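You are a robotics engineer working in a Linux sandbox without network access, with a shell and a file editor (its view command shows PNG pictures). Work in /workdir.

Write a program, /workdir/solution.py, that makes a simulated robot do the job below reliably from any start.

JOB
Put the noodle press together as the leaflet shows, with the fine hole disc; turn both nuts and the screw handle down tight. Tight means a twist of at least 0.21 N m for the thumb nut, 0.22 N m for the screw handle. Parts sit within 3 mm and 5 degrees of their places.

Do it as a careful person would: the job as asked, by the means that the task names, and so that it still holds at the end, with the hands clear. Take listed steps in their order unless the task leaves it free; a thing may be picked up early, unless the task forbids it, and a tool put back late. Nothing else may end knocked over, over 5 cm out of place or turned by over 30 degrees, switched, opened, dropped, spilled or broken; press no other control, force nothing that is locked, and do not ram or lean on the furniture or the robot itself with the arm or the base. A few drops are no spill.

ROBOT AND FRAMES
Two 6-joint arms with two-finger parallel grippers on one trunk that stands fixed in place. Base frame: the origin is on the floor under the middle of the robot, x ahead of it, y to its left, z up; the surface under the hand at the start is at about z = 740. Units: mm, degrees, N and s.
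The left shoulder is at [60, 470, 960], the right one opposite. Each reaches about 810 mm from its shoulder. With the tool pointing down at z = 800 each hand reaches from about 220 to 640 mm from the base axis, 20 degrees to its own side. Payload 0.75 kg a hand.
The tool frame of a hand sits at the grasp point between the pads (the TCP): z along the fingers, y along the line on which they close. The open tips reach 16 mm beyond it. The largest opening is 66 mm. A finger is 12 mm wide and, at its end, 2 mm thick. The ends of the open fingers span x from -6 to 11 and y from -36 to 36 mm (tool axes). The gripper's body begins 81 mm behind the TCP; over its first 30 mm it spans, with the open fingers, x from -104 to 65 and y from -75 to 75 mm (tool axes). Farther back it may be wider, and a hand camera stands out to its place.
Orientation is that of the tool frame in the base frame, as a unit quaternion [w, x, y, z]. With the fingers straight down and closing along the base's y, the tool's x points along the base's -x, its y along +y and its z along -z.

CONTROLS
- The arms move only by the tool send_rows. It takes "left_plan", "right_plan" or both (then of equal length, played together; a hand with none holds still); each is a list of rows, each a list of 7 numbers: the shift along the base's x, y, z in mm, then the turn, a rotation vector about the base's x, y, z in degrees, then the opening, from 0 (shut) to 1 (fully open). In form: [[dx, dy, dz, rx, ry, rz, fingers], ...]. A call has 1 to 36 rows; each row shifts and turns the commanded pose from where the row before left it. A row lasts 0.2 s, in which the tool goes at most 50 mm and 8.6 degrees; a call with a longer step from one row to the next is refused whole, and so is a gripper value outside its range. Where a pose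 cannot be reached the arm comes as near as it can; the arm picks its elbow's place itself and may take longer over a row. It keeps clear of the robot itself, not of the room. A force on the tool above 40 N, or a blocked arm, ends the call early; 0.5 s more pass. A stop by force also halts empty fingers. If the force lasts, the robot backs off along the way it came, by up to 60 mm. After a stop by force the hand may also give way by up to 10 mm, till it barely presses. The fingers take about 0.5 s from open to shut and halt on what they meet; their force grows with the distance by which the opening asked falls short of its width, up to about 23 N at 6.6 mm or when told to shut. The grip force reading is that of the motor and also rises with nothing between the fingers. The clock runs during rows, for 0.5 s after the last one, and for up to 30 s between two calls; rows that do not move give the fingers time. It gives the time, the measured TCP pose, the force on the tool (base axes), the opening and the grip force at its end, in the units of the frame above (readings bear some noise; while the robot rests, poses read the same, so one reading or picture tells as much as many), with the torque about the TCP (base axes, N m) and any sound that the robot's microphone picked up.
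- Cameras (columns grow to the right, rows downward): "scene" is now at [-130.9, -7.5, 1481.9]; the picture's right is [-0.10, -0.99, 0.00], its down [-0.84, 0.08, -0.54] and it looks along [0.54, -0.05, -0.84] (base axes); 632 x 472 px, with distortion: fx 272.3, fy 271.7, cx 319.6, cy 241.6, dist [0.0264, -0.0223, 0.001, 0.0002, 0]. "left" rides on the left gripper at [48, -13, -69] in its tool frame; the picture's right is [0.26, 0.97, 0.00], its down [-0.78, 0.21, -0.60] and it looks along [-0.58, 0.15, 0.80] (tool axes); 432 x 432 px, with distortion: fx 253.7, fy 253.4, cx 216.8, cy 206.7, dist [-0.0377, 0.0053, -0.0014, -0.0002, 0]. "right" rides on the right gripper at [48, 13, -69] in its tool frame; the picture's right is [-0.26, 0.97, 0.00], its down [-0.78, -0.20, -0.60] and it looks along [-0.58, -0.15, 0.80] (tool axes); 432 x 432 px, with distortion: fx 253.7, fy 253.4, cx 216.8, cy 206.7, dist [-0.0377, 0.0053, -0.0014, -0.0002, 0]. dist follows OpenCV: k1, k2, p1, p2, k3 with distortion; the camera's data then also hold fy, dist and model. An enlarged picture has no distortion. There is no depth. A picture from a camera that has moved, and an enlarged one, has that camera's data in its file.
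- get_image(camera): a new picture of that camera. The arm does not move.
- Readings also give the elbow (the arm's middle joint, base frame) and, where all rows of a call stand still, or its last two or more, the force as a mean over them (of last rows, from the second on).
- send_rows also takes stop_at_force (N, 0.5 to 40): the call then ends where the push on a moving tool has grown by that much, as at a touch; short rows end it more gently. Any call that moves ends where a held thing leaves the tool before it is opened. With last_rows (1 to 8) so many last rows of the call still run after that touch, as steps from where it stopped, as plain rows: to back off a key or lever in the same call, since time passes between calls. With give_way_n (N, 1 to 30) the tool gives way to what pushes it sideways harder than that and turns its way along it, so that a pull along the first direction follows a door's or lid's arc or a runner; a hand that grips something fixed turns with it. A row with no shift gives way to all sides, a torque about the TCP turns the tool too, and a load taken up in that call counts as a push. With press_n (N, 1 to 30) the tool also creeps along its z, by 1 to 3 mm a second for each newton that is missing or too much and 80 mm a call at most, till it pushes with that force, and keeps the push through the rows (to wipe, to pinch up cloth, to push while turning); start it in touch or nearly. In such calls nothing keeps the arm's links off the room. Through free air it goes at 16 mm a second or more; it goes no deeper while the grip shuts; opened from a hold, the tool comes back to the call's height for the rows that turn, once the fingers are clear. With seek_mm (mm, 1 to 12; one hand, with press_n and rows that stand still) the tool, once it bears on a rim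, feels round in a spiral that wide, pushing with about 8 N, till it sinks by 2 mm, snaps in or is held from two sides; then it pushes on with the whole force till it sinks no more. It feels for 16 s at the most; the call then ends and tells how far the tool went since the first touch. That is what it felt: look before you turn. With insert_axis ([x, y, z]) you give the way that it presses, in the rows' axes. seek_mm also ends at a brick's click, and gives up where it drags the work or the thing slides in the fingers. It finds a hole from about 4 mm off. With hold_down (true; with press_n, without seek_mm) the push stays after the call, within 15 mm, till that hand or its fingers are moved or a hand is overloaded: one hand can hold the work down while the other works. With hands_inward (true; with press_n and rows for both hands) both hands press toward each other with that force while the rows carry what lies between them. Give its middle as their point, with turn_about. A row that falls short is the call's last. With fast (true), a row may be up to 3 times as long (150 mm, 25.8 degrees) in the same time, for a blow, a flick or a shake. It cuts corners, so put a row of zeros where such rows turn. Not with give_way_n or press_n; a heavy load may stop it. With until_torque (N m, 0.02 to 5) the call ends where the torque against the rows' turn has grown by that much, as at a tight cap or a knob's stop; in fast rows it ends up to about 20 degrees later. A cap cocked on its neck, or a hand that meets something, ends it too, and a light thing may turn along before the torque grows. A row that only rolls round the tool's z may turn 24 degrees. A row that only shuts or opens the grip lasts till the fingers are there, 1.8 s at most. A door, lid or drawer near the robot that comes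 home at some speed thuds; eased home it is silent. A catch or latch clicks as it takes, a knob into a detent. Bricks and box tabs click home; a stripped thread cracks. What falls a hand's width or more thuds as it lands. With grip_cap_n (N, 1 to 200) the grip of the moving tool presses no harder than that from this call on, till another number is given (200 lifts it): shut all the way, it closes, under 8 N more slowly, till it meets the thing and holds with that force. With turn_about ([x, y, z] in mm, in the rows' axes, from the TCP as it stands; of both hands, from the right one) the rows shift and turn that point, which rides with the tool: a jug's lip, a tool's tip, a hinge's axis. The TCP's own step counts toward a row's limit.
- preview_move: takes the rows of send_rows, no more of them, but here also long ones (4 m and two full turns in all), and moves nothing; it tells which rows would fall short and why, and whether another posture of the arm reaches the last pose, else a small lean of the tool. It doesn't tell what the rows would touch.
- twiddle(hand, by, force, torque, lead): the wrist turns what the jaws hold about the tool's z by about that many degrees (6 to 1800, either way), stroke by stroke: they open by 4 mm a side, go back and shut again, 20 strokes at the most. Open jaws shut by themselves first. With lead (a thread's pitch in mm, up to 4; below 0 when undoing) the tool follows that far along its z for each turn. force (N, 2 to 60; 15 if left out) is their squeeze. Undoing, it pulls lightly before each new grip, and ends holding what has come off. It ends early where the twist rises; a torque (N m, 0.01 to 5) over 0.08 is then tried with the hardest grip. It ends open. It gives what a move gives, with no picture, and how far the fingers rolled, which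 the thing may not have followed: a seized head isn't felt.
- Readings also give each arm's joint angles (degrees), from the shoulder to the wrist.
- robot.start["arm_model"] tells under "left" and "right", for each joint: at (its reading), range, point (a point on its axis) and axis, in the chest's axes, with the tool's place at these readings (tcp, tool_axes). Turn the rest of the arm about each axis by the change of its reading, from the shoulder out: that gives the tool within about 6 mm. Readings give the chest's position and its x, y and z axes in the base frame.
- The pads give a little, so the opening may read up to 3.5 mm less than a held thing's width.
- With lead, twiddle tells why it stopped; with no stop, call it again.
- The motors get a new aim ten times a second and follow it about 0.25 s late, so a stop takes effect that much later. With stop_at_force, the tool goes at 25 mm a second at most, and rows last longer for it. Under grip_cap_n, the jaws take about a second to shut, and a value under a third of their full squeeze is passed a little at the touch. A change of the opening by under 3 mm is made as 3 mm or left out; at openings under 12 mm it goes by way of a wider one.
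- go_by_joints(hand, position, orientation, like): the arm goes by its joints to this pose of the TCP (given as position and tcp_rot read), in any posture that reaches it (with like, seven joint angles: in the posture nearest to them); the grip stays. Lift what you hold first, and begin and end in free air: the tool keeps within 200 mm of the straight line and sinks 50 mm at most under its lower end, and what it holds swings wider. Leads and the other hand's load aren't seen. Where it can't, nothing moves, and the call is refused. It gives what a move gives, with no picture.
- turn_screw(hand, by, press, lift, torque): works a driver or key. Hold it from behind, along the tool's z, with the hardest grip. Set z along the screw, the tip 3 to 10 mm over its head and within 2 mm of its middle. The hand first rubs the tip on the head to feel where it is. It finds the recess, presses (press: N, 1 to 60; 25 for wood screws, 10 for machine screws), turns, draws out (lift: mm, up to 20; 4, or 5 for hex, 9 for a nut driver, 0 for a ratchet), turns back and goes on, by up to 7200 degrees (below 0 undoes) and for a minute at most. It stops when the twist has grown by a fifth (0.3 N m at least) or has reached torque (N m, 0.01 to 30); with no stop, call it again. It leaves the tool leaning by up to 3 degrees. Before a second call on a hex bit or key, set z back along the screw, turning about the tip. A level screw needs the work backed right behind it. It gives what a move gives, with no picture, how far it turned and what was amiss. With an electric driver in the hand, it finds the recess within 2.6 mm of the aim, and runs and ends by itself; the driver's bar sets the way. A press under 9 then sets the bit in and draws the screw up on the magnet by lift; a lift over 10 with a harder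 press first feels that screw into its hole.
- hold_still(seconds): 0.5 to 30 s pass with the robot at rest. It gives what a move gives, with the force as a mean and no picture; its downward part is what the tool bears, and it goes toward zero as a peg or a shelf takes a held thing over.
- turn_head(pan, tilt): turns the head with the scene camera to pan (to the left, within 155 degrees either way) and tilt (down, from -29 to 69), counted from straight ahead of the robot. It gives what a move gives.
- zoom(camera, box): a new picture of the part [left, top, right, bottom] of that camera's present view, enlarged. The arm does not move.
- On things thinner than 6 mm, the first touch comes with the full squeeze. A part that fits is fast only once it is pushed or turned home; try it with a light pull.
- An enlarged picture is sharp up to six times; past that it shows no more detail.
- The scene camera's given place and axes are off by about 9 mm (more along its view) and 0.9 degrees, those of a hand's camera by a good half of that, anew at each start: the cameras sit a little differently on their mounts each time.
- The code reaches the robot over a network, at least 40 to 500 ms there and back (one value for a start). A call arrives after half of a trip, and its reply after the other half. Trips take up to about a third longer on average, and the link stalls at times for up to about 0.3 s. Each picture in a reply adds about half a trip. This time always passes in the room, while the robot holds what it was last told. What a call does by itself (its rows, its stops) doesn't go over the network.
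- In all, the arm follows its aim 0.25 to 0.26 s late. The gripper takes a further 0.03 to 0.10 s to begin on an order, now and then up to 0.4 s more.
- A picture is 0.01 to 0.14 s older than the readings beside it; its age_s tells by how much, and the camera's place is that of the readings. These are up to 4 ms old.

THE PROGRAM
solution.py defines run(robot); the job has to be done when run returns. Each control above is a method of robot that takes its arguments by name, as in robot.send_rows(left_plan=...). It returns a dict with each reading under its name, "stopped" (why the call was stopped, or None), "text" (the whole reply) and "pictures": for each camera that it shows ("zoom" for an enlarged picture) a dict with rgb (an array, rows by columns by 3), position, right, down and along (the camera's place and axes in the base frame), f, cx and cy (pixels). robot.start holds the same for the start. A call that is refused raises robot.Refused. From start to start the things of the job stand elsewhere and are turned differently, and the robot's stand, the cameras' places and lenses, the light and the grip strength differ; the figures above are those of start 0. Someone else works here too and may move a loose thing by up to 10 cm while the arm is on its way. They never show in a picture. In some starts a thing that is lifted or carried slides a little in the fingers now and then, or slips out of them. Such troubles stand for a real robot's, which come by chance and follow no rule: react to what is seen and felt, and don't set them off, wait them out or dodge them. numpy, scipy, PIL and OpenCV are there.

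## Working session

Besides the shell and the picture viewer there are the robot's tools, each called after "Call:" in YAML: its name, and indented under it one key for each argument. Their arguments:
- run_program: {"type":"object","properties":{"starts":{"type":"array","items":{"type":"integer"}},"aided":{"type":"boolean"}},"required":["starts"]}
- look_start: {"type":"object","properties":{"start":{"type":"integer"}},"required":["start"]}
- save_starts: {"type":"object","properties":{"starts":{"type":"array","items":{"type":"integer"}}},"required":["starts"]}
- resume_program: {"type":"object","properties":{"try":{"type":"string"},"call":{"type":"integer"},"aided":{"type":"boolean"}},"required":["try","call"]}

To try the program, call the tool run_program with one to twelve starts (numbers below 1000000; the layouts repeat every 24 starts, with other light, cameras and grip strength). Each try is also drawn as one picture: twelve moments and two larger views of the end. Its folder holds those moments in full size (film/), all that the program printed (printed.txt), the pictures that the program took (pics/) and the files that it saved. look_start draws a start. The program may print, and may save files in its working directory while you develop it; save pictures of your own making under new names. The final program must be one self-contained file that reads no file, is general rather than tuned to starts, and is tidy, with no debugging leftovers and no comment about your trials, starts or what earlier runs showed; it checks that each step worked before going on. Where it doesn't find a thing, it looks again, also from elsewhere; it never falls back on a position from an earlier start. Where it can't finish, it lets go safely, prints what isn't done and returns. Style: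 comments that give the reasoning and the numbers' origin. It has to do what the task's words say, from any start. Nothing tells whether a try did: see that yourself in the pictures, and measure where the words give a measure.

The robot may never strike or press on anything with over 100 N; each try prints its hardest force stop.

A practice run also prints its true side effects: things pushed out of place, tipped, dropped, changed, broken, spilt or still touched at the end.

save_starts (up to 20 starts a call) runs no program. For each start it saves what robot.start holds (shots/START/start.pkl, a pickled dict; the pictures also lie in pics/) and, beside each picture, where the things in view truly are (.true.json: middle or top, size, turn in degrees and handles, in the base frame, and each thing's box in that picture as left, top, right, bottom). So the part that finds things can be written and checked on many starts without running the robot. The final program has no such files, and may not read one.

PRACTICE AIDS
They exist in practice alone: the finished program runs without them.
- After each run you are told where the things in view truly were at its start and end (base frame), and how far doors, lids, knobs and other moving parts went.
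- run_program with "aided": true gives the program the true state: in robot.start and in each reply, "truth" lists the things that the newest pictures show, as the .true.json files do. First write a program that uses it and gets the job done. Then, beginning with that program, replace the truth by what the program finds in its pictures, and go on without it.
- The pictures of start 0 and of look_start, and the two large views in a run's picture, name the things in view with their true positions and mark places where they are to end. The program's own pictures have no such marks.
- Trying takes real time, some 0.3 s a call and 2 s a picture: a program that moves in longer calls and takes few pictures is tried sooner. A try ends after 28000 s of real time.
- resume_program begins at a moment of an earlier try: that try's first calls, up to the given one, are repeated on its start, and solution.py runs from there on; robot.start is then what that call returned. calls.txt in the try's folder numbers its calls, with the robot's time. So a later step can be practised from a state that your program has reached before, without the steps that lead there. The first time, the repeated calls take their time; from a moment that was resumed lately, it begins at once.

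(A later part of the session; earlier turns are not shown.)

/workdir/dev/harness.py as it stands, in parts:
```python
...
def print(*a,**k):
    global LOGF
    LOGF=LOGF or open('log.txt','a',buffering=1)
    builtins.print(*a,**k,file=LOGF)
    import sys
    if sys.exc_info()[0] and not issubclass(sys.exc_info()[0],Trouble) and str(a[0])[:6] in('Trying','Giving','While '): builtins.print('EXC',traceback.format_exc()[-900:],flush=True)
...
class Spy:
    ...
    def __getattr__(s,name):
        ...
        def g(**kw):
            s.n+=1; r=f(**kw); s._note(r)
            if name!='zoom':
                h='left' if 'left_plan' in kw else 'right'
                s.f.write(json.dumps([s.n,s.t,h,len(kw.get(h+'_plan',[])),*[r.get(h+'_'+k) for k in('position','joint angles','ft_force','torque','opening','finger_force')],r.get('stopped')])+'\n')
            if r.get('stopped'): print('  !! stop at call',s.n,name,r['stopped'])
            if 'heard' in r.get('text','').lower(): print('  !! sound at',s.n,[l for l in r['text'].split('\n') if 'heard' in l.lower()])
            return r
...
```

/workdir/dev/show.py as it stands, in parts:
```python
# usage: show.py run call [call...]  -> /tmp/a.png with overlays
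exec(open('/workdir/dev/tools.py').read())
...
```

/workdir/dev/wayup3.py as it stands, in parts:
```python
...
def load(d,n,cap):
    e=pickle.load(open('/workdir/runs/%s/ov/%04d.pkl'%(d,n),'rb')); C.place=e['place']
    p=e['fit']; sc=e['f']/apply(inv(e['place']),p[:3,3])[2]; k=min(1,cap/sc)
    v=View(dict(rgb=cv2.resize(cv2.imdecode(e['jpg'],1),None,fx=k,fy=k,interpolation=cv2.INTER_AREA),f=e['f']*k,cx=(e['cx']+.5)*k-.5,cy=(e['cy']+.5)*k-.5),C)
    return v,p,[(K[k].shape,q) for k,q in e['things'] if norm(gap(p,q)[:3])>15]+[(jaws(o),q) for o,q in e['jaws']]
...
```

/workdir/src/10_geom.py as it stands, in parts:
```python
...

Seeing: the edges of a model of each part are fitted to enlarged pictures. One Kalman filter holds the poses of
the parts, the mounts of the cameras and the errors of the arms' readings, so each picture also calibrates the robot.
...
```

View /workdir/runs/051_start18/film.png

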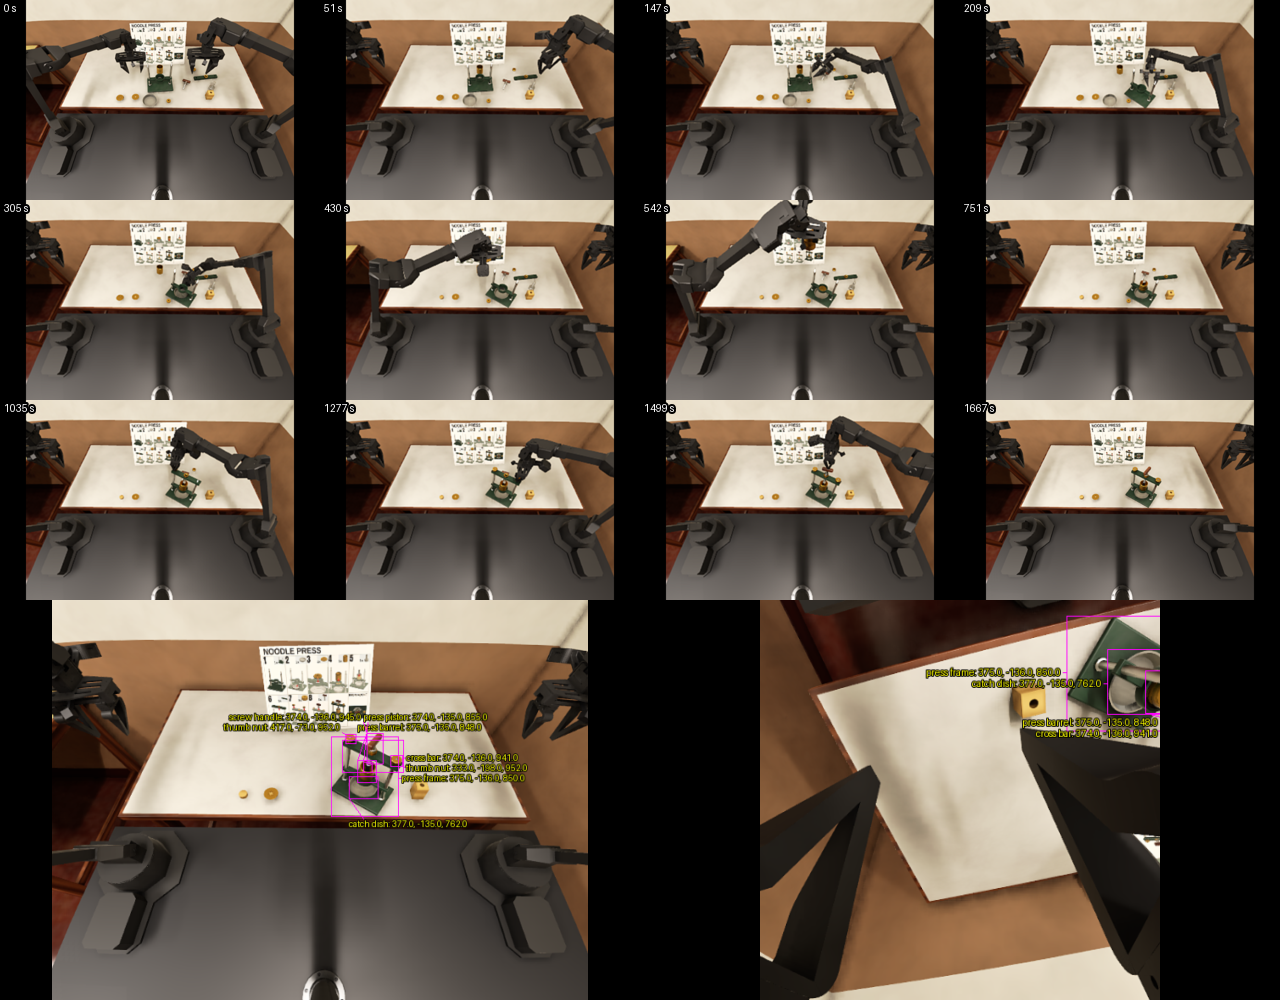

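```bash
cd /workdir; cat runs/051_start18/pics/992_zoom.json | head -30; cat > dev/sheet.py <<'E'
# usage: sheet.py RUN t0 t1 [max] -> /tmp/a.png, hand pictures taken between robot times t0 and t1 (no logs needed)
import sys,json,glob,os,cv2,numpy as np
d='/workdir/runs/'+sys.argv[1]; t0,t1=map(float,sys.argv[2:4]); most=int(sys.argv[4]) if len(sys.argv)>4 else 30
calls={int(l.split()[0]):(float(l.split()[1]),l.split()[3]) for l in open(d+'/calls.txt') if l[0].isdigit()}
ims=[]
for n,(t,name) in calls.items():
    f=d+'/pics/%03d_zoom.png'%n
    if name=='zoom' and t0<=t<=t1 and os.path.exists(f):
        j=json.load(open(f[:-4]+'.json'))
        if j['position'][2]>1400: continue
        ims.append((n,t,f))
print(len(ims),'pictures')
if len(ims)>most: ims=[ims[int(i)] for i in np.linspace(0,len(ims)-1,most)]
cols=int(os.environ.get('COLS',6)); S=1380//cols; out=np.zeros((-(-len(ims)//cols)*S,cols*S,3),np.uint8)
for k,(n,t,f) in enumerate(ims):
    im=cv2.resize(cv2.imread(f),(S,S),interpolation=cv2.INTER_AREA); cv2.putText(im,'%d %.0fs'%(n,t),(3,14),0,.5,(0,0,255),1)
    out[k//cols*S:k//cols*S+S,k%cols*S:k%cols*S+S]=im
cv2.imwrite('/tmp/a.png',out)
E
python3 dev/sheet.py 051_start18 560 900 36 && echo ok
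```

```text
{"position": [538.9, -144.0, 840.7], "right": [0.595, 0.8032, 0.0301], "down": [0.5238, -0.4158, 0.7435], "along": [0.6096, -0.4266, -0.6681], "f": 308.0, "cx": 275.2, "cy": 261.5, "age_s": 0.025}48 pictures
ok
```

View /tmp/a.png

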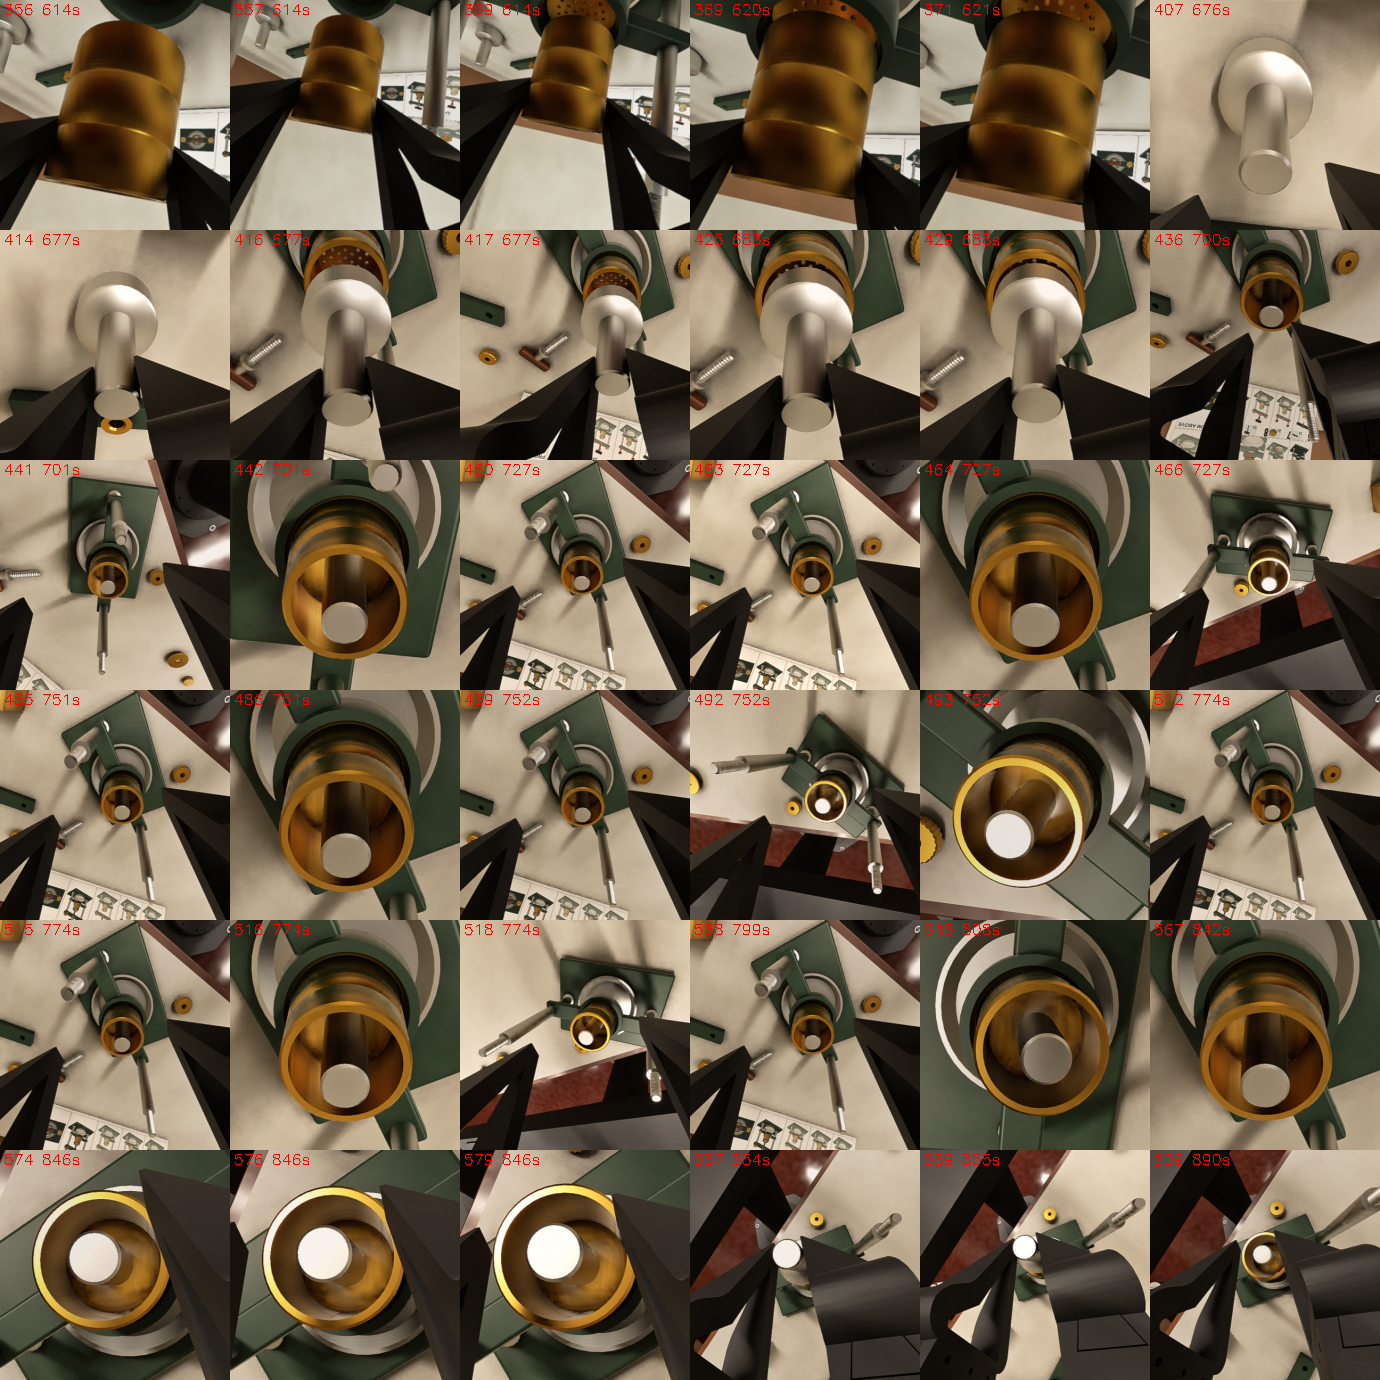

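```bash
cd /workdir; ls runs/051_start20/film; python3 dev/sheet.py 051_start20 1080 1500 42 && echo ok
```

```text
00_0s.png
01_68s.png
02_135s.png
03_216s.png
04_341s.png
05_530s.png
06_730s.png
07_1002s.png
08_1238s.png
09_1527s.png
10_1787s.png
11_2121s.png
15 pictures
ok
```

```bash
cd /workdir; awk '{print $1,$2,$4}' runs/051_start20/calls.txt | awk 'NR%25==0' | tr '\n' ';'; COLS=7 python3 dev/sheet.py 051_start20 880 1560 49 && echo ok
```

```text
25 45.5 send_rows;50 85.9 zoom;75 156.7 send_rows;100 202.5 send_rows;125 236.7 zoom;150 277.0 zoom;175 336.9 send_rows;200 393.6 zoom;225 428.6 zoom;250 463.4 zoom;275 529.5 send_rows;300 565.6 zoom;325 609.4 send_rows;350 642.9 send_rows;375 701.4 zoom;400 730.2 zoom;425 770.6 zoom;450 800.4 zoom;475 842.7 send_rows;500 879.8 zoom;525 928.1 zoom;550 977.4 zoom;575 1020.1 send_rows;600 1058.8 zoom;625 1102.7 zoom;650 1157.5 send_rows;675 1198.0 send_rows;700 1238.2 zoom;725 1283.7 send_rows;750 1338.8 zoom;775 1399.3 send_rows;800 1464.0 send_rows;825 1494.3 send_rows;850 1546.7 send_rows;875 1601.8 send_rows;900 1666.5 send_rows;925 1728.1 send_rows;950 1755.2 send_rows;975 1824.6 send_rows;1000 1872.1 send_rows;1025 1925.7 send_rows;1050 1976.5 send_rows;1075 2026.8 send_rows;1100 2079.7 send_rows;1125 2112.8 zoom;30 pictures
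ok
```

View /tmp/a.png

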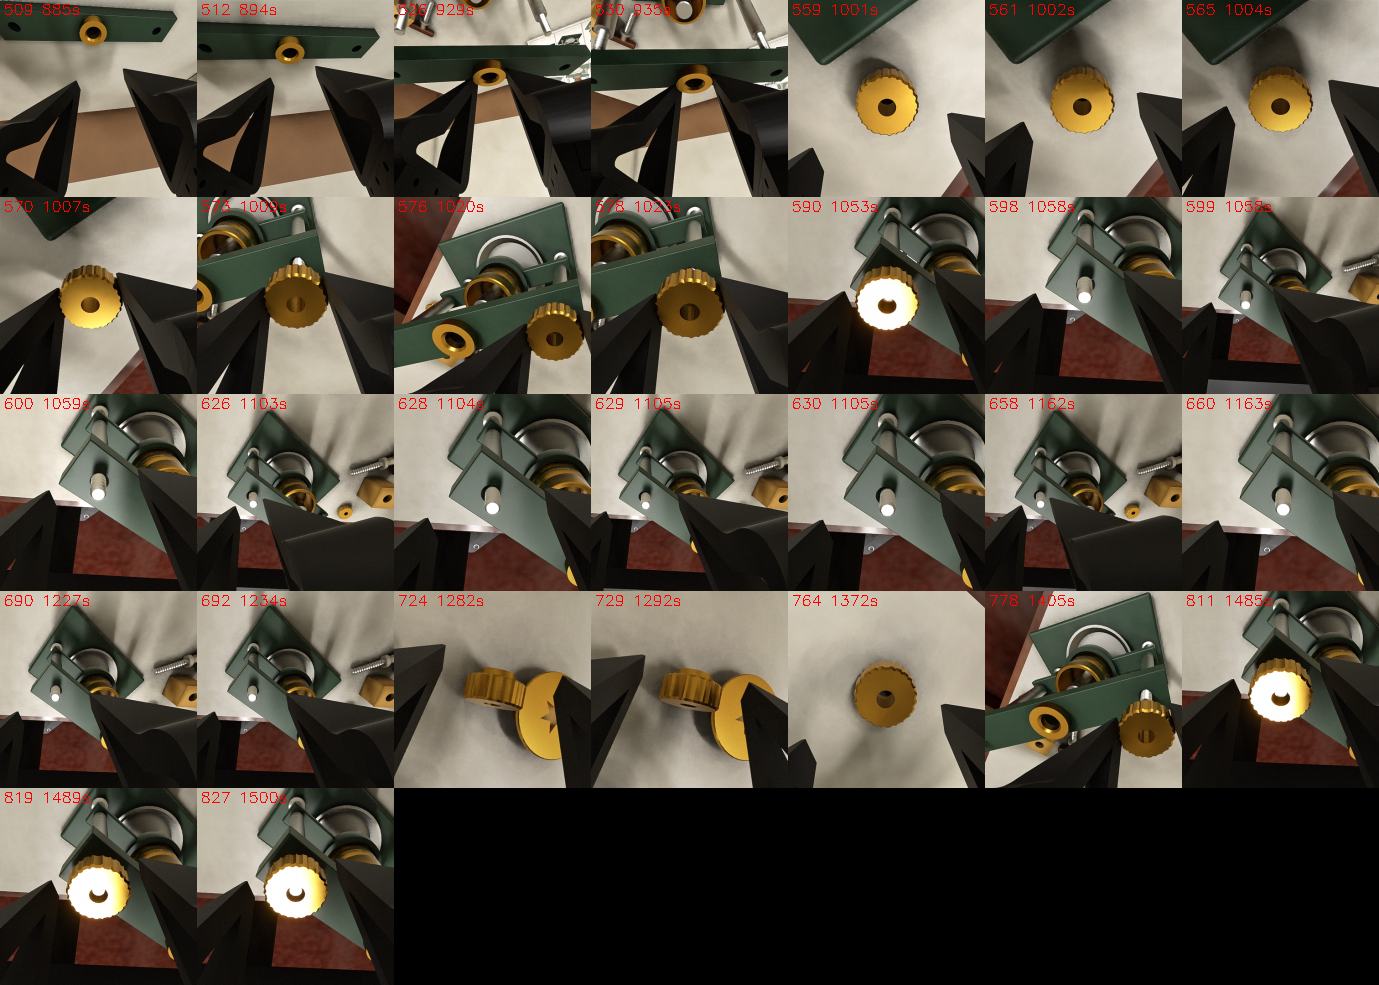

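```bash
cd /workdir && cmp solution.py /tmp/solution_051.py && echo same; wc -l solution.py; ls runs | tail -15; head -60 solution.py
```

```text
same
2991 solution.py
050_start178
050_start194
050_start197
050_start200
050_start203
051_start12
051_start13
051_start14
051_start15
051_start16
051_start17
051_start18
051_start19
051_start20
051_start21
"""Puts the noodle press together in the leaflet's order: dish, fine hole disc, barrel, piston, cross bar,
two thumb nuts, screw handle.

Seeing: the edges of a model of each part are fitted to enlarged pictures. One Kalman filter holds the poses of
the parts, the mounts of the cameras and the errors of the arms' readings, so each picture also calibrates the robot.

Planning: hand, grip and turn are chosen for each part by reach and clearance. A part that no hand gets to its seat
in one go is laid down in between, and the frame is pulled nearer if no wrist gets upright over its studs.

Doing: each part is lined up by a picture that shows it together with its seat, lowered softly and looked at again.
The nuts and the screw are turned down stroke by stroke till the twist shows that they are tight. After a mishap
the table is looked over anew, and the first step that is not done is taken up again.

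Units are mm, degrees, N and N m.
"""
import collections
import contextlib
import functools
import itertools

import cv2
import numpy as np
from scipy.spatial import ConvexHull
from scipy.spatial.distance import cdist
from scipy.spatial.transform import Rotation

UP = np.array([0.0, 0.0, 1.0])
TABLE = 740.0  # height of the work surface, from the task


# ---------------------------------------------------------------- poses (4 x 4, mm and degrees)

def rot(vector):
    return cv2.Rodrigues(np.radians(np.asarray(vector, float)))[0]


def turn_of(matrix):
    return Rotation.from_matrix(matrix[:3, :3]).as_rotvec(degrees=True)


def pose(place=(0, 0, 0), turn=(0, 0, 0)):
    out = np.eye(4)
    out[:3, :3] = turn if np.ndim(turn) == 2 else rot(turn)
    out[:3, 3] = place
    return out


def upright(x, y, z, yaw=0.0):
    return pose((x, y, z), (0, 0, yaw))


def spun(angle):
    return upright(0, 0, 0, angle)


def inv(t):
    return pose(-t[:3, :3].T @ t[:3, 3], t[:3, :3].T)


def apply(t, points):
```

```bash
cd /workdir && for d in $(ls -d runs/051* 2>/dev/null); do echo "== $d"; ls $d | tr '\n' ' '; echo; cat $d/printed.txt | cut -c1-220; done
```

```text
== runs/051_start12
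calls.txt film film.png pics printed.txt solution.py 
The press is put together, and the nuts and the screw are tight.
== runs/051_start13
calls.txt film film.png pics printed.txt solution.py 
Trying again, as the barrel is not where it was.
The press is put together, and the nuts and the screw are tight.
== runs/051_start14
calls.txt film film.png pics printed.txt solution.py 
Trying again, as the piston is not where it was.
Trying again, as the piston is not where it was.
The press is put together, and the nuts and the screw are tight.
== runs/051_start15
calls.txt film film.png pics printed.txt solution.py 
Trying again, as the dish is not where it was.
Trying again, as the fingers missed the dish.
Trying again, as the right hand met something.
The press is put together, and the nuts and the screw are tight.
== runs/051_start16
calls.txt film film.png pics printed.txt solution.py 
The press is put together, and the nuts and the screw are tight.
== runs/051_start17
calls.txt film film.png pics printed.txt solution.py 
Trying again, as the bar is not where it was.
Trying again, as a thing slipped out of the fingers.
The press is put together, and the nuts and the screw are tight.
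== runs/051_start18
calls.txt film film.png pics printed.txt solution.py 
Trying again, as the screw is not where it was.
Trying again, as the piston does not sit right.
Trying again, as neither hand gets the piston to its place.
Trying again, as neither hand gets the piston to its place.
Trying again, as neither hand gets the piston to its place.
Trying again, as neither hand gets the piston to its place.
The press is put together, and the nuts and the screw are tight.
== runs/051_start19
calls.txt film film.png pics printed.txt solution.py 
Trying again, as the piston does not sit right.
Trying again, as the frame is not where it was.
The press is put together, and the nuts and the screw are tight.
== runs/051_start20
calls.txt film film.png pics printed.txt solution.py 
Trying again, as the bar is not where it was.
Trying again, as the fingers missed the first nut on its thread.
Trying again, as the fingers missed the first nut on its thread.
Trying again, as the fingers missed the first nut on its thread.
Trying again, as the fingers missed the first nut on its thread.
The press is put together, and the nuts and the screw are tight.
== runs/051_start21
calls.txt film film.png pics printed.txt solution.py 
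Trying again, as the piston is not where it was.
The press is put together, and the nuts and the screw are tight.
```

```bash
cd /workdir && grep -n -i -E "force|stop" runs/051_start15/calls.txt | head -40; echo; sed -n 1,12p runs/051_start15/calls.txt | cut -c1-260; wc -l runs/051_start15/calls.txt; cat dev/sheet.py
```

```text
1 5.7 s send_rows
2 8.1 s send_rows
3 8.4 s zoom
4 8.9 s zoom
5 9.4 s zoom
6 9.9 s zoom
7 10.4 s zoom
8 10.8 s zoom
9 11.2 s zoom
10 11.7 s zoom
11 12.1 s zoom
12 12.6 s zoom
903 runs/051_start15/calls.txt
# usage: sheet.py RUN t0 t1 [max] -> /tmp/a.png, hand pictures taken between robot times t0 and t1 (no logs needed)
import sys,json,glob,os,cv2,numpy as np
d='/workdir/runs/'+sys.argv[1]; t0,t1=map(float,sys.argv[2:4]); most=int(sys.argv[4]) if len(sys.argv)>4 else 30
calls={int(l.split()[0]):(float(l.split()[1]),l.split()[3]) for l in open(d+'/calls.txt') if l[0].isdigit()}
ims=[]
for n,(t,name) in calls.items():
    f=d+'/pics/%03d_zoom.png'%n
    if name=='zoom' and t0<=t<=t1 and os.path.exists(f):
        j=json.load(open(f[:-4]+'.json'))
        if j['position'][2]>1400: continue
        ims.append((n,t,f))
print(len(ims),'pictures')
if len(ims)>most: ims=[ims[int(i)] for i in np.linspace(0,len(ims)-1,most)]
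cols=int(os.environ.get('COLS',6)); S=1380//cols; out=np.zeros((-(-len(ims)//cols)*S,cols*S,3),np.uint8)
for k,(n,t,f) in enumerate(ims):
    im=cv2.resize(cv2.imread(f),(S,S),interpolation=cv2.INTER_AREA); cv2.putText(im,'%d %.0fs'%(n,t),(3,14),0,.5,(0,0,255),1)
    out[k//cols*S:k//cols*S+S,k%cols*S:k%cols*S+S]=im
cv2.imwrite('/tmp/a.png',out)
```

```bash
cd /workdir && grep -n "met something" -n solution.py; grep -n "^def \|^class \|^    def " solution.py | sed -n 1,400p | awk -F'[:(]' '{printf "%s:%s; ", $1, $2}' | sed 's/    def //g; s/def //g'
```

```text
1198:            # and a load make, till a brisk move is stopped as if it had met something.
1206:            raise Trouble(f"the {self.hand} hand met something")
33:rot; 37:turn_of; 41:pose; 48:upright; 52:spun; 56:inv; 60:apply; 64:shifted; 68:turned_about; 72:rating; 77:unit; 82:norm; 86:wrap; 90:bearing; 94:yaw_of; 98:swing; 105:tilt_of; 109:gap; 114:nudged; 118:lever; 125:both_turned; 131:class Shape; 138:__init__; 145:_add; 152:_along; 157:line; 160:rod; 165:circle; 172:turned; 184:solid; 187:box; 203:done; 213:edges; 232:hides; 260:class Balls; 263:__init__; 267:hides; 276:can; 281:slab; 285:ring_of; 290:grid; 294:class Kind; 299:__init__; 308:tipped; 314:_skin; 324:lying; 334:frame_kind; 351:dish_kind; 359:disc_kind; 365:stand_kind; 371:barrel_kind; 380:piston_kind; 391:bar_kind; 405:nut_kind; 414:screw_kind; 428:block_kind; 436:leaflet_kind; 460:finger_section; 467:lowest_tip; 473:jaws; 494:hand_balls; 512:camera_pose; 517:class View; 520:__init__; 530:eye; 533:local; 536:project; 540:rates; 547:scale; 551:inside; 554:sample; 561:edge_maps; 580:edge_window; 588:hidden; 601:class Trace; 604:__init__; 619:__len__; 622:pixels; 628:directions; 633:search; 652:misfit; 663:class Fit; 667:__init__; 671:merit;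 675:refine; 694:slide; 710:locate; 735:class Linkage; 738:__init__; 749:chain; 758:forward; 761:inverse; 781:class Belief; 788:__init__; 791:add; 796:rates; 804:between; 810:expect; 818:take; 828:class Node; 831:__init__; 836:place; 839:rates; 842:correct; 845:put; 851:loosen; 858:flat; 863:class Thing; 866:__init__; 872:root; 877:stack; 883:upside_down; 888:toppled; 893:outline; 897:middle; 901:class Camera; 902:__init__; 912:sees; 918:enlarge; 928:shoot; 942:panorama; 967:moved_balls; 975:class Obstacles; 978:__init__; 989:gaps; 998:room; 1016:class Trouble; 1020:class WrongDisc; 1035:spare; 1040:class Arm; 1047:__init__; 1061:reading; 1065:joints; 1069:twist; 1074:opening; 1078:hold; 1082:update; 1086:note; 1099:correct; 1103:rates; 1108:_rest; 1111:at; 1115:solve; 1120:reach; 1126:balls; 1134:overreach; 1139:strain; 1159:_send; 1173:slack; 1180:command; 1184:forget_command; 1189:follow; 1212:eased; 1223:line; 1232:glide; 1235:settle; 1251:push; 1256:relax; 1261:rest; 1266:roll; 1271:grip; 1282:colours; 1297:near_edge; 1305:colour_share; 1315:scan; 1356:sighted; 1361:leaning; 1381:hole_count; 1395:class Rig; 1396:__init__; 1404:ask; 1410:call; 1416:other; 1421:blockers; 1430:shown; 1434:fitted; 1448:observe; 1463:picture; 1468:look; 1473:confirm; 1496:forget; 1506:ground; 1517:candidates; 1550:discover; 1574:layout; 1577:obstacles; 1580:swept; 1587:free_way; 1618:back_out; 1629:travel; 1638:park; 1644:vantage; 1670:aimed; 1677:grips; 1683:on_screw; 1688:on_boss; 1731:spins; 1736:way_out; 1741:released; 1746:class Seat; 1752:place; 1755:turned; 1759:way; 1771:in_line; 1776:folding; 1779:at; 1797:class Planner; 1800:__init__; 1808:take; 1834:heave; 1843:options; 1852:takers; 1855:strain; 1870:put; 1883:putters; 1886:direct; 1898:aside; 1930:route; 1952:make_room; 1954:distance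; 1970:meeting; 1996:workable; 2007:towed; 2015:hauls; 2043:layout_after; 2050:stretches; 2056:pinch; 2075:way_off; 2080:choice_of_hauls; 2094:out_of_way; 2096:onward; 2111:check_way_up; 2113:merit; 2127:approach; 2129:over; 2147:holds; 2152:look_at_load; 2175:as_planned; 2180:grasp; 2196:pick; 2218:turn_over; 2238:let_go; 2246:misfit; 2252:seated; 2258:inspect; 2277:lay_down; 2294:set_down; 2316:bring; 2318:way; 2332:line_up; 2334:hover; 2354:lower; 2357:height; 2380:tamp; 2383:tips; 2403:see_to; 2410:insert; 2428:centre; 2441:pull; 2443:post; 2446:before; 2449:check; 2487:drag; 2511:fold; 2538:over_thread; 2550:look_at_thread; 2560:take_again; 2588:tighten; 2602:screw_home; 2635:class Job; 2636:__init__; 2648:pending; 2666:overview; 2669:wake; 2687:calibrate; 2704:survey; 2727:look_from_afar; 2739:sweep; 2755:seek; 2772:at_hand; 2776:movable; 2779:shift; 2783:able; 2786:nearest; 2789:next_move; 2794:rehearse; 2824:haul; 2846:doubt_dish; 2850:carry; 2863:fetch; 2887:advance; 2928:build; 2954:put_aside; 2963:recover; 2973:leave; 2982:run; 
```

```bash
cd /workdir && sed -n 1010,1280p solution.py
```

```text
                least = min(least, (cdist(points, other[:, :3]) - radius[:, None] - other[:, 3]).min())
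        return float(least)


# ---------------------------------------------------------------- moving one arm

class Trouble(Exception):
    """A step did not work as it should."""


class WrongDisc(Trouble):
    """Seen from near, the disc is not the one with the fine holes."""


# Joint ranges, less a margin for the friction: a command out of reach would be cut short without notice.
LOW, HIGH = np.array([-120, -60, 28, -120, 8, -170.0]), np.array([120, 70, 165, 120, 122, 170.0])
PARK = np.array([0, -25, 105, 0, 100, 0.0])  # high at its own side, out of the scene camera's way
JOINT_ERROR = [1.0, 0.6, 0.8, 2.5, 1.7, 1.5]  # standard deviation of true angle less reading
STRAY = np.array([1.5, 1.5, 1.5, 0.3, 0.3, 0.3])  # the rest of the error, which changes over some 60 degrees of travel
RUN_UP = np.array([0.45, 0.68, 0.6, 0.68, 0.75, 1.2])  # the last stretch of a fine move: 3 to 5 mm for each joint
# The bar weighs 6 N, nearly the payload, and the barrel 2.5 N. With the middle of the hand some 25 mm farther
# from the shoulder than this, that joint no longer lifts them.
CARRY = {BAR: 550.0, BARREL: 625.0}


def spare(q):
    """How far the joints are from the ends of their ranges."""
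    return np.minimum(q - LOW, HIGH - q).min()


class Arm(Node):
    """Where the hand truly is, and how to get it somewhere in spite of the joints' friction.

    Friction acts like play: a joint moves only while its command is a whole band ahead of it. goal is where
    the joints are meant to be and pull is how far the command is ahead of that, in bands.
    """

    def __init__(self, rig, hand):
        self.rig, self.hand, self.link = rig, hand, Linkage(rig.last, hand)
        self.belief, self.parent, self.slots = rig.belief, None, rig.belief.add(self, 15)
        self.belief.spread[self.slots, self.slots] = np.diag(np.square([*JOINT_ERROR, 1.5, 1.5, 1.5, *STRAY]))
        self.errors = np.zeros(15)  # of six joints, of the shoulder's place, and the stray part
        self.q = self.joints
        self.update()
        self.goal, self.pull = self.q, np.zeros(6)
        self.order, self.load, self.held = WIDEST, None, None  # the opening asked for; what it carries, and by which grip
        self.shunned = np.zeros((0, 6))  # joint angles at which something went wrong
        self.camera = Camera(rig, hand, self, [3.5] * 3 + [0.35] * 3)

    # ---- where it is

    def reading(self, name):
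        return self.rig.last[f"{self.hand}_{name}"]

    @property
    def joints(self):
        return np.delete(self.reading("joint angles"), 2) * self.link.mirror

    @property
    def twist(self):
        """The torque against turning clockwise, with the wrist's own friction in it."""
        return -self.read[:3, 2] @ self.reading("torque")

    @property
    def opening(self):
        return round(max(self.reading("opening"), 0) * 2) / 2

    @property
    def hold(self):
        """Its grip, as the load was last seen to lie in it."""
        return self.held._replace(hold=inv(self.load.local))

    def update(self):
        self.called = pose(self.reading("position"), Rotation.from_quat(np.roll(self.reading("tcp_rot"), -1)).as_matrix())
        self.note(self.called)

    def note(self, read):
        # The pose is given more finely than the joint angles are.
        q = self.link.inverse(read, self.joints)
        q = self.joints if q is None else q
        keep = np.exp(-max(norm((q - self.q) * (1, 1, 1, 1, 1, 0.3)) - 0.15, 0) / 60)
        stray = slice(self.slots.stop - 6, self.slots.stop)
        self.belief.spread[stray] *= keep
        self.belief.spread[:, stray] *= keep
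        self.belief.spread[stray, stray] += np.diag(STRAY ** 2) * (1 - keep ** 2)
        self.errors[9:] *= keep
        self.read, self.q = read, q
        self.correct(0)

    def correct(self, by):
        self.errors += by
        self.local = self.at(self.q)

    def rates(self):
        joints = [gap(self.local, self.at(self.q + step)) * 100 for step in np.eye(6) / 100]
        return np.c_[np.transpose(joints), np.eye(6, 3), np.eye(6)]

    @property
    def _rest(self):
        return self.errors[9:] + np.r_[self.errors[6:9], 0, 0, 0]

    def at(self, q):
        """The true pose of the tool at these readings."""
        return nudged(self.link.forward(q + self.errors[:6]), self._rest)

    def solve(self, tool, near=None):
        """The readings at which the tool truly has this pose; None if they are out of range."""
        q = self.link.inverse(nudged(tool, -self._rest), near)
        return q - self.errors[:6] if q is not None and spare(q - self.errors[:6]) > 0 else None

    def reach(self, tool, near=None):
        q = self.solve(tool, near)
        if q is None:
            raise Trouble(f"the {self.hand} hand cannot reach that far")
        return q

    def balls(self, q=None, opening=None):
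        """Balls that fill the fingers, and those that fill the rest of the hand and the forearm."""
        elbow, wrist, tool = self.link.chain((self.q if q is None else q) + self.errors[:6])
        tool = nudged(tool, self._rest)
        fingers, body = hand_balls(self.hand, self.opening if opening is None else opening)
        forearm = np.c_[np.linspace(elbow, wrist, 7), np.full(7, 40)]
        return moved_balls(tool, fingers), np.r_[moved_balls(tool, body), forearm]

    def overreach(self, tool, load):
        """The level shift that brings the hand near enough to its shoulder to lift a load of that kind."""
        inward = (self.link.shoulder - apply(tool, (0, 0, -100))) * (1, 1, 0)
        return unit(inward) * max(norm(inward) - CARRY.get(load, np.inf), 0)

    def strain(self, tools, obstacles, opening=WIDEST, least=3.0, load=None):
        """How awkward it is for the hand to go through these poses, with a load of that kind; infinite if it cannot."""
        if load in CARRY and any(norm(self.overreach(tool, load)) > 1 for tool in tools):
            return np.inf
        joints = [self.solve(tool) for tool in tools]
        if any(q is None for q in joints) or np.ptp(joints, axis=0).max() > 60:
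            return np.inf
        # Under the bar the elbow stays more bent, or the load would read as a blow.
        play, room = spare(np.array(joints) - (0, 0, 18 * (load is BAR), 0, 0, 0)), np.inf
        for q in joints[::-1]:
            fingers, body = self.balls(q, opening)
            # The bulky part of the hand is known less well than the fingers, and swings wider.
            room = min(room, obstacles.room(fingers, table=False), obstacles.room(body) - 5)
            if room < least or play < 2.5:
                return np.inf
        mishaps = (cdist(self.shunned, joints, "chebyshev").min(1) < 12).sum()
        return 4 / (room + 1 - least) ** 0.7 + 6 / play + abs(joints[0][3]) / 80 + abs(joints[0][5]) / 500 + mishaps ** 2

    # ---- moving

    def _send(self, rows, **options):
        """Plays the rows; gives the reason for a stop, if there was one."""
        for first in range(0, len(rows), 36):
            plan = [[*map(float, row), self.order / WIDEST] for row in rows[first:first + 36]]
            stopped = self.rig.call("send_rows", **{self.hand + "_plan": plan}, **options)["stopped"]
            if stopped:
                self.forget_command()
                if "held thing left" in stopped:
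                    if self.load:
                        self.rig.forget(self.load)
                    raise Trouble("a thing slipped out of the fingers")
                return stopped
        return None

    def slack(self, q):
        """How far each joint sags, and half its play. At the shoulder both grow with the load, so with the reach."""
        _, wrist, tool = self.link.chain(q)
        load = norm((wrist + 90 * tool[:3, 2] - self.link.shoulder)[:2]) / 500
        return (np.array([0, 1.45 * load + 0.15, 0.25, 0, -0.08, 0]),
                np.array([0.14, 0.77 * load + 0.45, 0.43, 0.16, 0.18, 0.14]))

    def command(self, q):
        sag, band = self.slack(q)
        return self.link.forward(q - sag + self.pull * band)

    def forget_command(self):
        """For when the robot has set the command to the measured pose."""
        sag, band = self.slack(self.q)
        self.goal, self.pull = self.q, (sag / band).clip(-1, 1)

    def follow(self, path, learn=1.0, **options):
        """Takes the joints along the path, a row for each point. Of what they then still lack, the share learn
        is put down to the command, so that the next move makes up for it; in touch with something that is 0."""
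        aim, mark, rows = self.command(self.goal), self.goal, []
        for q in path:
            moves = abs(q - mark) > 0.06
            self.pull, mark = np.where(moves, np.sign(q - mark), self.pull), np.where(moves, q, mark)
            step, aim = gap(aim, self.command(q)), self.command(q)
            # The force is reckoned from the joints' torques. The straighter the arm, the more of it their drag
            # and a load make, till a brisk move is stopped as if it had met something.
            longest = np.interp(q[2] - 20 * bool(self.load), (30, 75), (8, 49))
            count = int(max(norm(step[:3]) / longest, norm(step[3:]) / (23.5 if options.get("fast") else 8.5))) + 1
            rows += [step / count] * count
        idle = abs(np.diff([self.goal, *path], axis=0)).sum(0) < 0.15
        self.goal = path[-1]
        stopped = self._send(rows + [np.zeros(6)], **options)
        if stopped and "torque grew" not in stopped:
            raise Trouble(f"the {self.hand} hand met something")
        if not stopped:
            lack = learn * (self.goal - self.q)
            self.goal, self.pull = self.goal - lack, (self.pull + idle * lack / self.slack(self.q)[1]).clip(-1, 1)
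        return stopped

    def eased(self, stops, pace=36.0):
        """A path through these joint angles that starts and ends gently, at most pace mm a row."""
        stops = np.array(stops)
        lengths = [max(norm(gap(self.at(a), self.at(b))[:3]) / pace, abs(b - a).max() / (pace / 5), 1e-6)
                   for a, b in zip(stops, stops[1:])]
        marks = np.r_[0, np.cumsum(lengths)]
        count = int(marks[-1]) + 3
        speed = np.minimum(np.minimum(np.arange(count), np.arange(count)[::-1]) + 0.7, 3)
        along = np.cumsum(speed) / speed.sum() * marks[-1]
        return np.transpose([np.interp(along, marks, column) for column in stops.T])

    def line(self, tool, pace):
        """The joint angles along the straight line from where the hand is meant to be to this pose."""
        start, path = self.at(self.goal), [self.goal]
        way = gap(start, tool)
        count = int(max(norm(way[:3]), 3 * norm(way[3:])) / pace) + 1
        for k in range(count):
            path.append(self.reach(nudged(start, way * (k + 1) / count), path[-1]))
        return path[1:]

    def glide(self, tool, pace=8.0, learn=1.0, **options):
        return self.follow(self.line(tool, pace), learn, **options)

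    def settle(self, tool, onward=-10 * UP, within=0.7):
        """Comes to rest at a pose nearby, each joint arriving the way that it has to go on: then the friction
        is the same each time, and the stroke onward runs straight."""
        q = self.reach(tool, self.goal)
        stroke = (self.reach(shifted(tool, onward), q) - q) / norm(onward)
        back = RUN_UP * np.where(abs(stroke) > 0.006, np.sign(stroke), (-1, 1, 1, 1, -1, -1)) + 3 * stroke
        # Slowing down keeps the joints from overshooting. The motors ignore a change of aim under some 0.4 mm or
        # degrees, so the wrist wiggles to make the last, short steps count.
        run_up = [q - share * back + (0, 0, 0, 0, 0, wiggle)
                  for share, wiggle in zip((1, 1, 0.8, 0.55, 0.33, 0.17, 0.06, 0), (1.3, 0) * 4)]
        # Each try lands about half a millimetre off by chance, so what is learnt is the mean over the tries.
        for tries in range(9):
            self.follow([*self.eased([self.goal, run_up[0]], 15)[1:], *run_up], max(1 / (tries + 1), 0.3))
            if norm(gap(self.place, tool) * (1, 1, 0.4, 0.7, 0.7, 0.4)) < within * (1 + tries / 8):
                break

    def push(self, tool, pace=3.0):
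        """Goes for a pose that may lie beyond a touch; gives the shift that the hand is then short of it."""
        self.glide(tool, pace, learn=0)
        return gap(self.place, tool)[:3]

    def relax(self):
        """Takes the command back to where the hand is, so that it presses on nothing."""
        step, self.goal = gap(self.command(self.goal), self.command(self.q)), self.q
        self._send([step / 4] * 4)

    def rest(self):
        """Takes the command to the middle of the joints' play, where they do not creep."""
        aim, self.pull = self.command(self.goal), np.zeros(6)
        self._send([gap(aim, self.command(self.goal)) / 2] * 2)

    def roll(self, to, fast=False, **options):
        """Turns the wrist alone, to that angle."""
        count = int(abs(to - self.goal[5]) / (23 if fast else 8.3)) + 1
        return self.follow(np.linspace(self.goal, [*self.goal[:5], to], count + 1)[1:], fast=fast, **options)

    def grip(self, opening):
        if opening != self.order:
            self.order = opening
            self._send([np.zeros(6)] * 2)


# ---------------------------------------------------------------- finding things anywhere on the table

ZONE = np.array([[220, -640], [760, 640]])  # the part of the table that the arms can work on
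```

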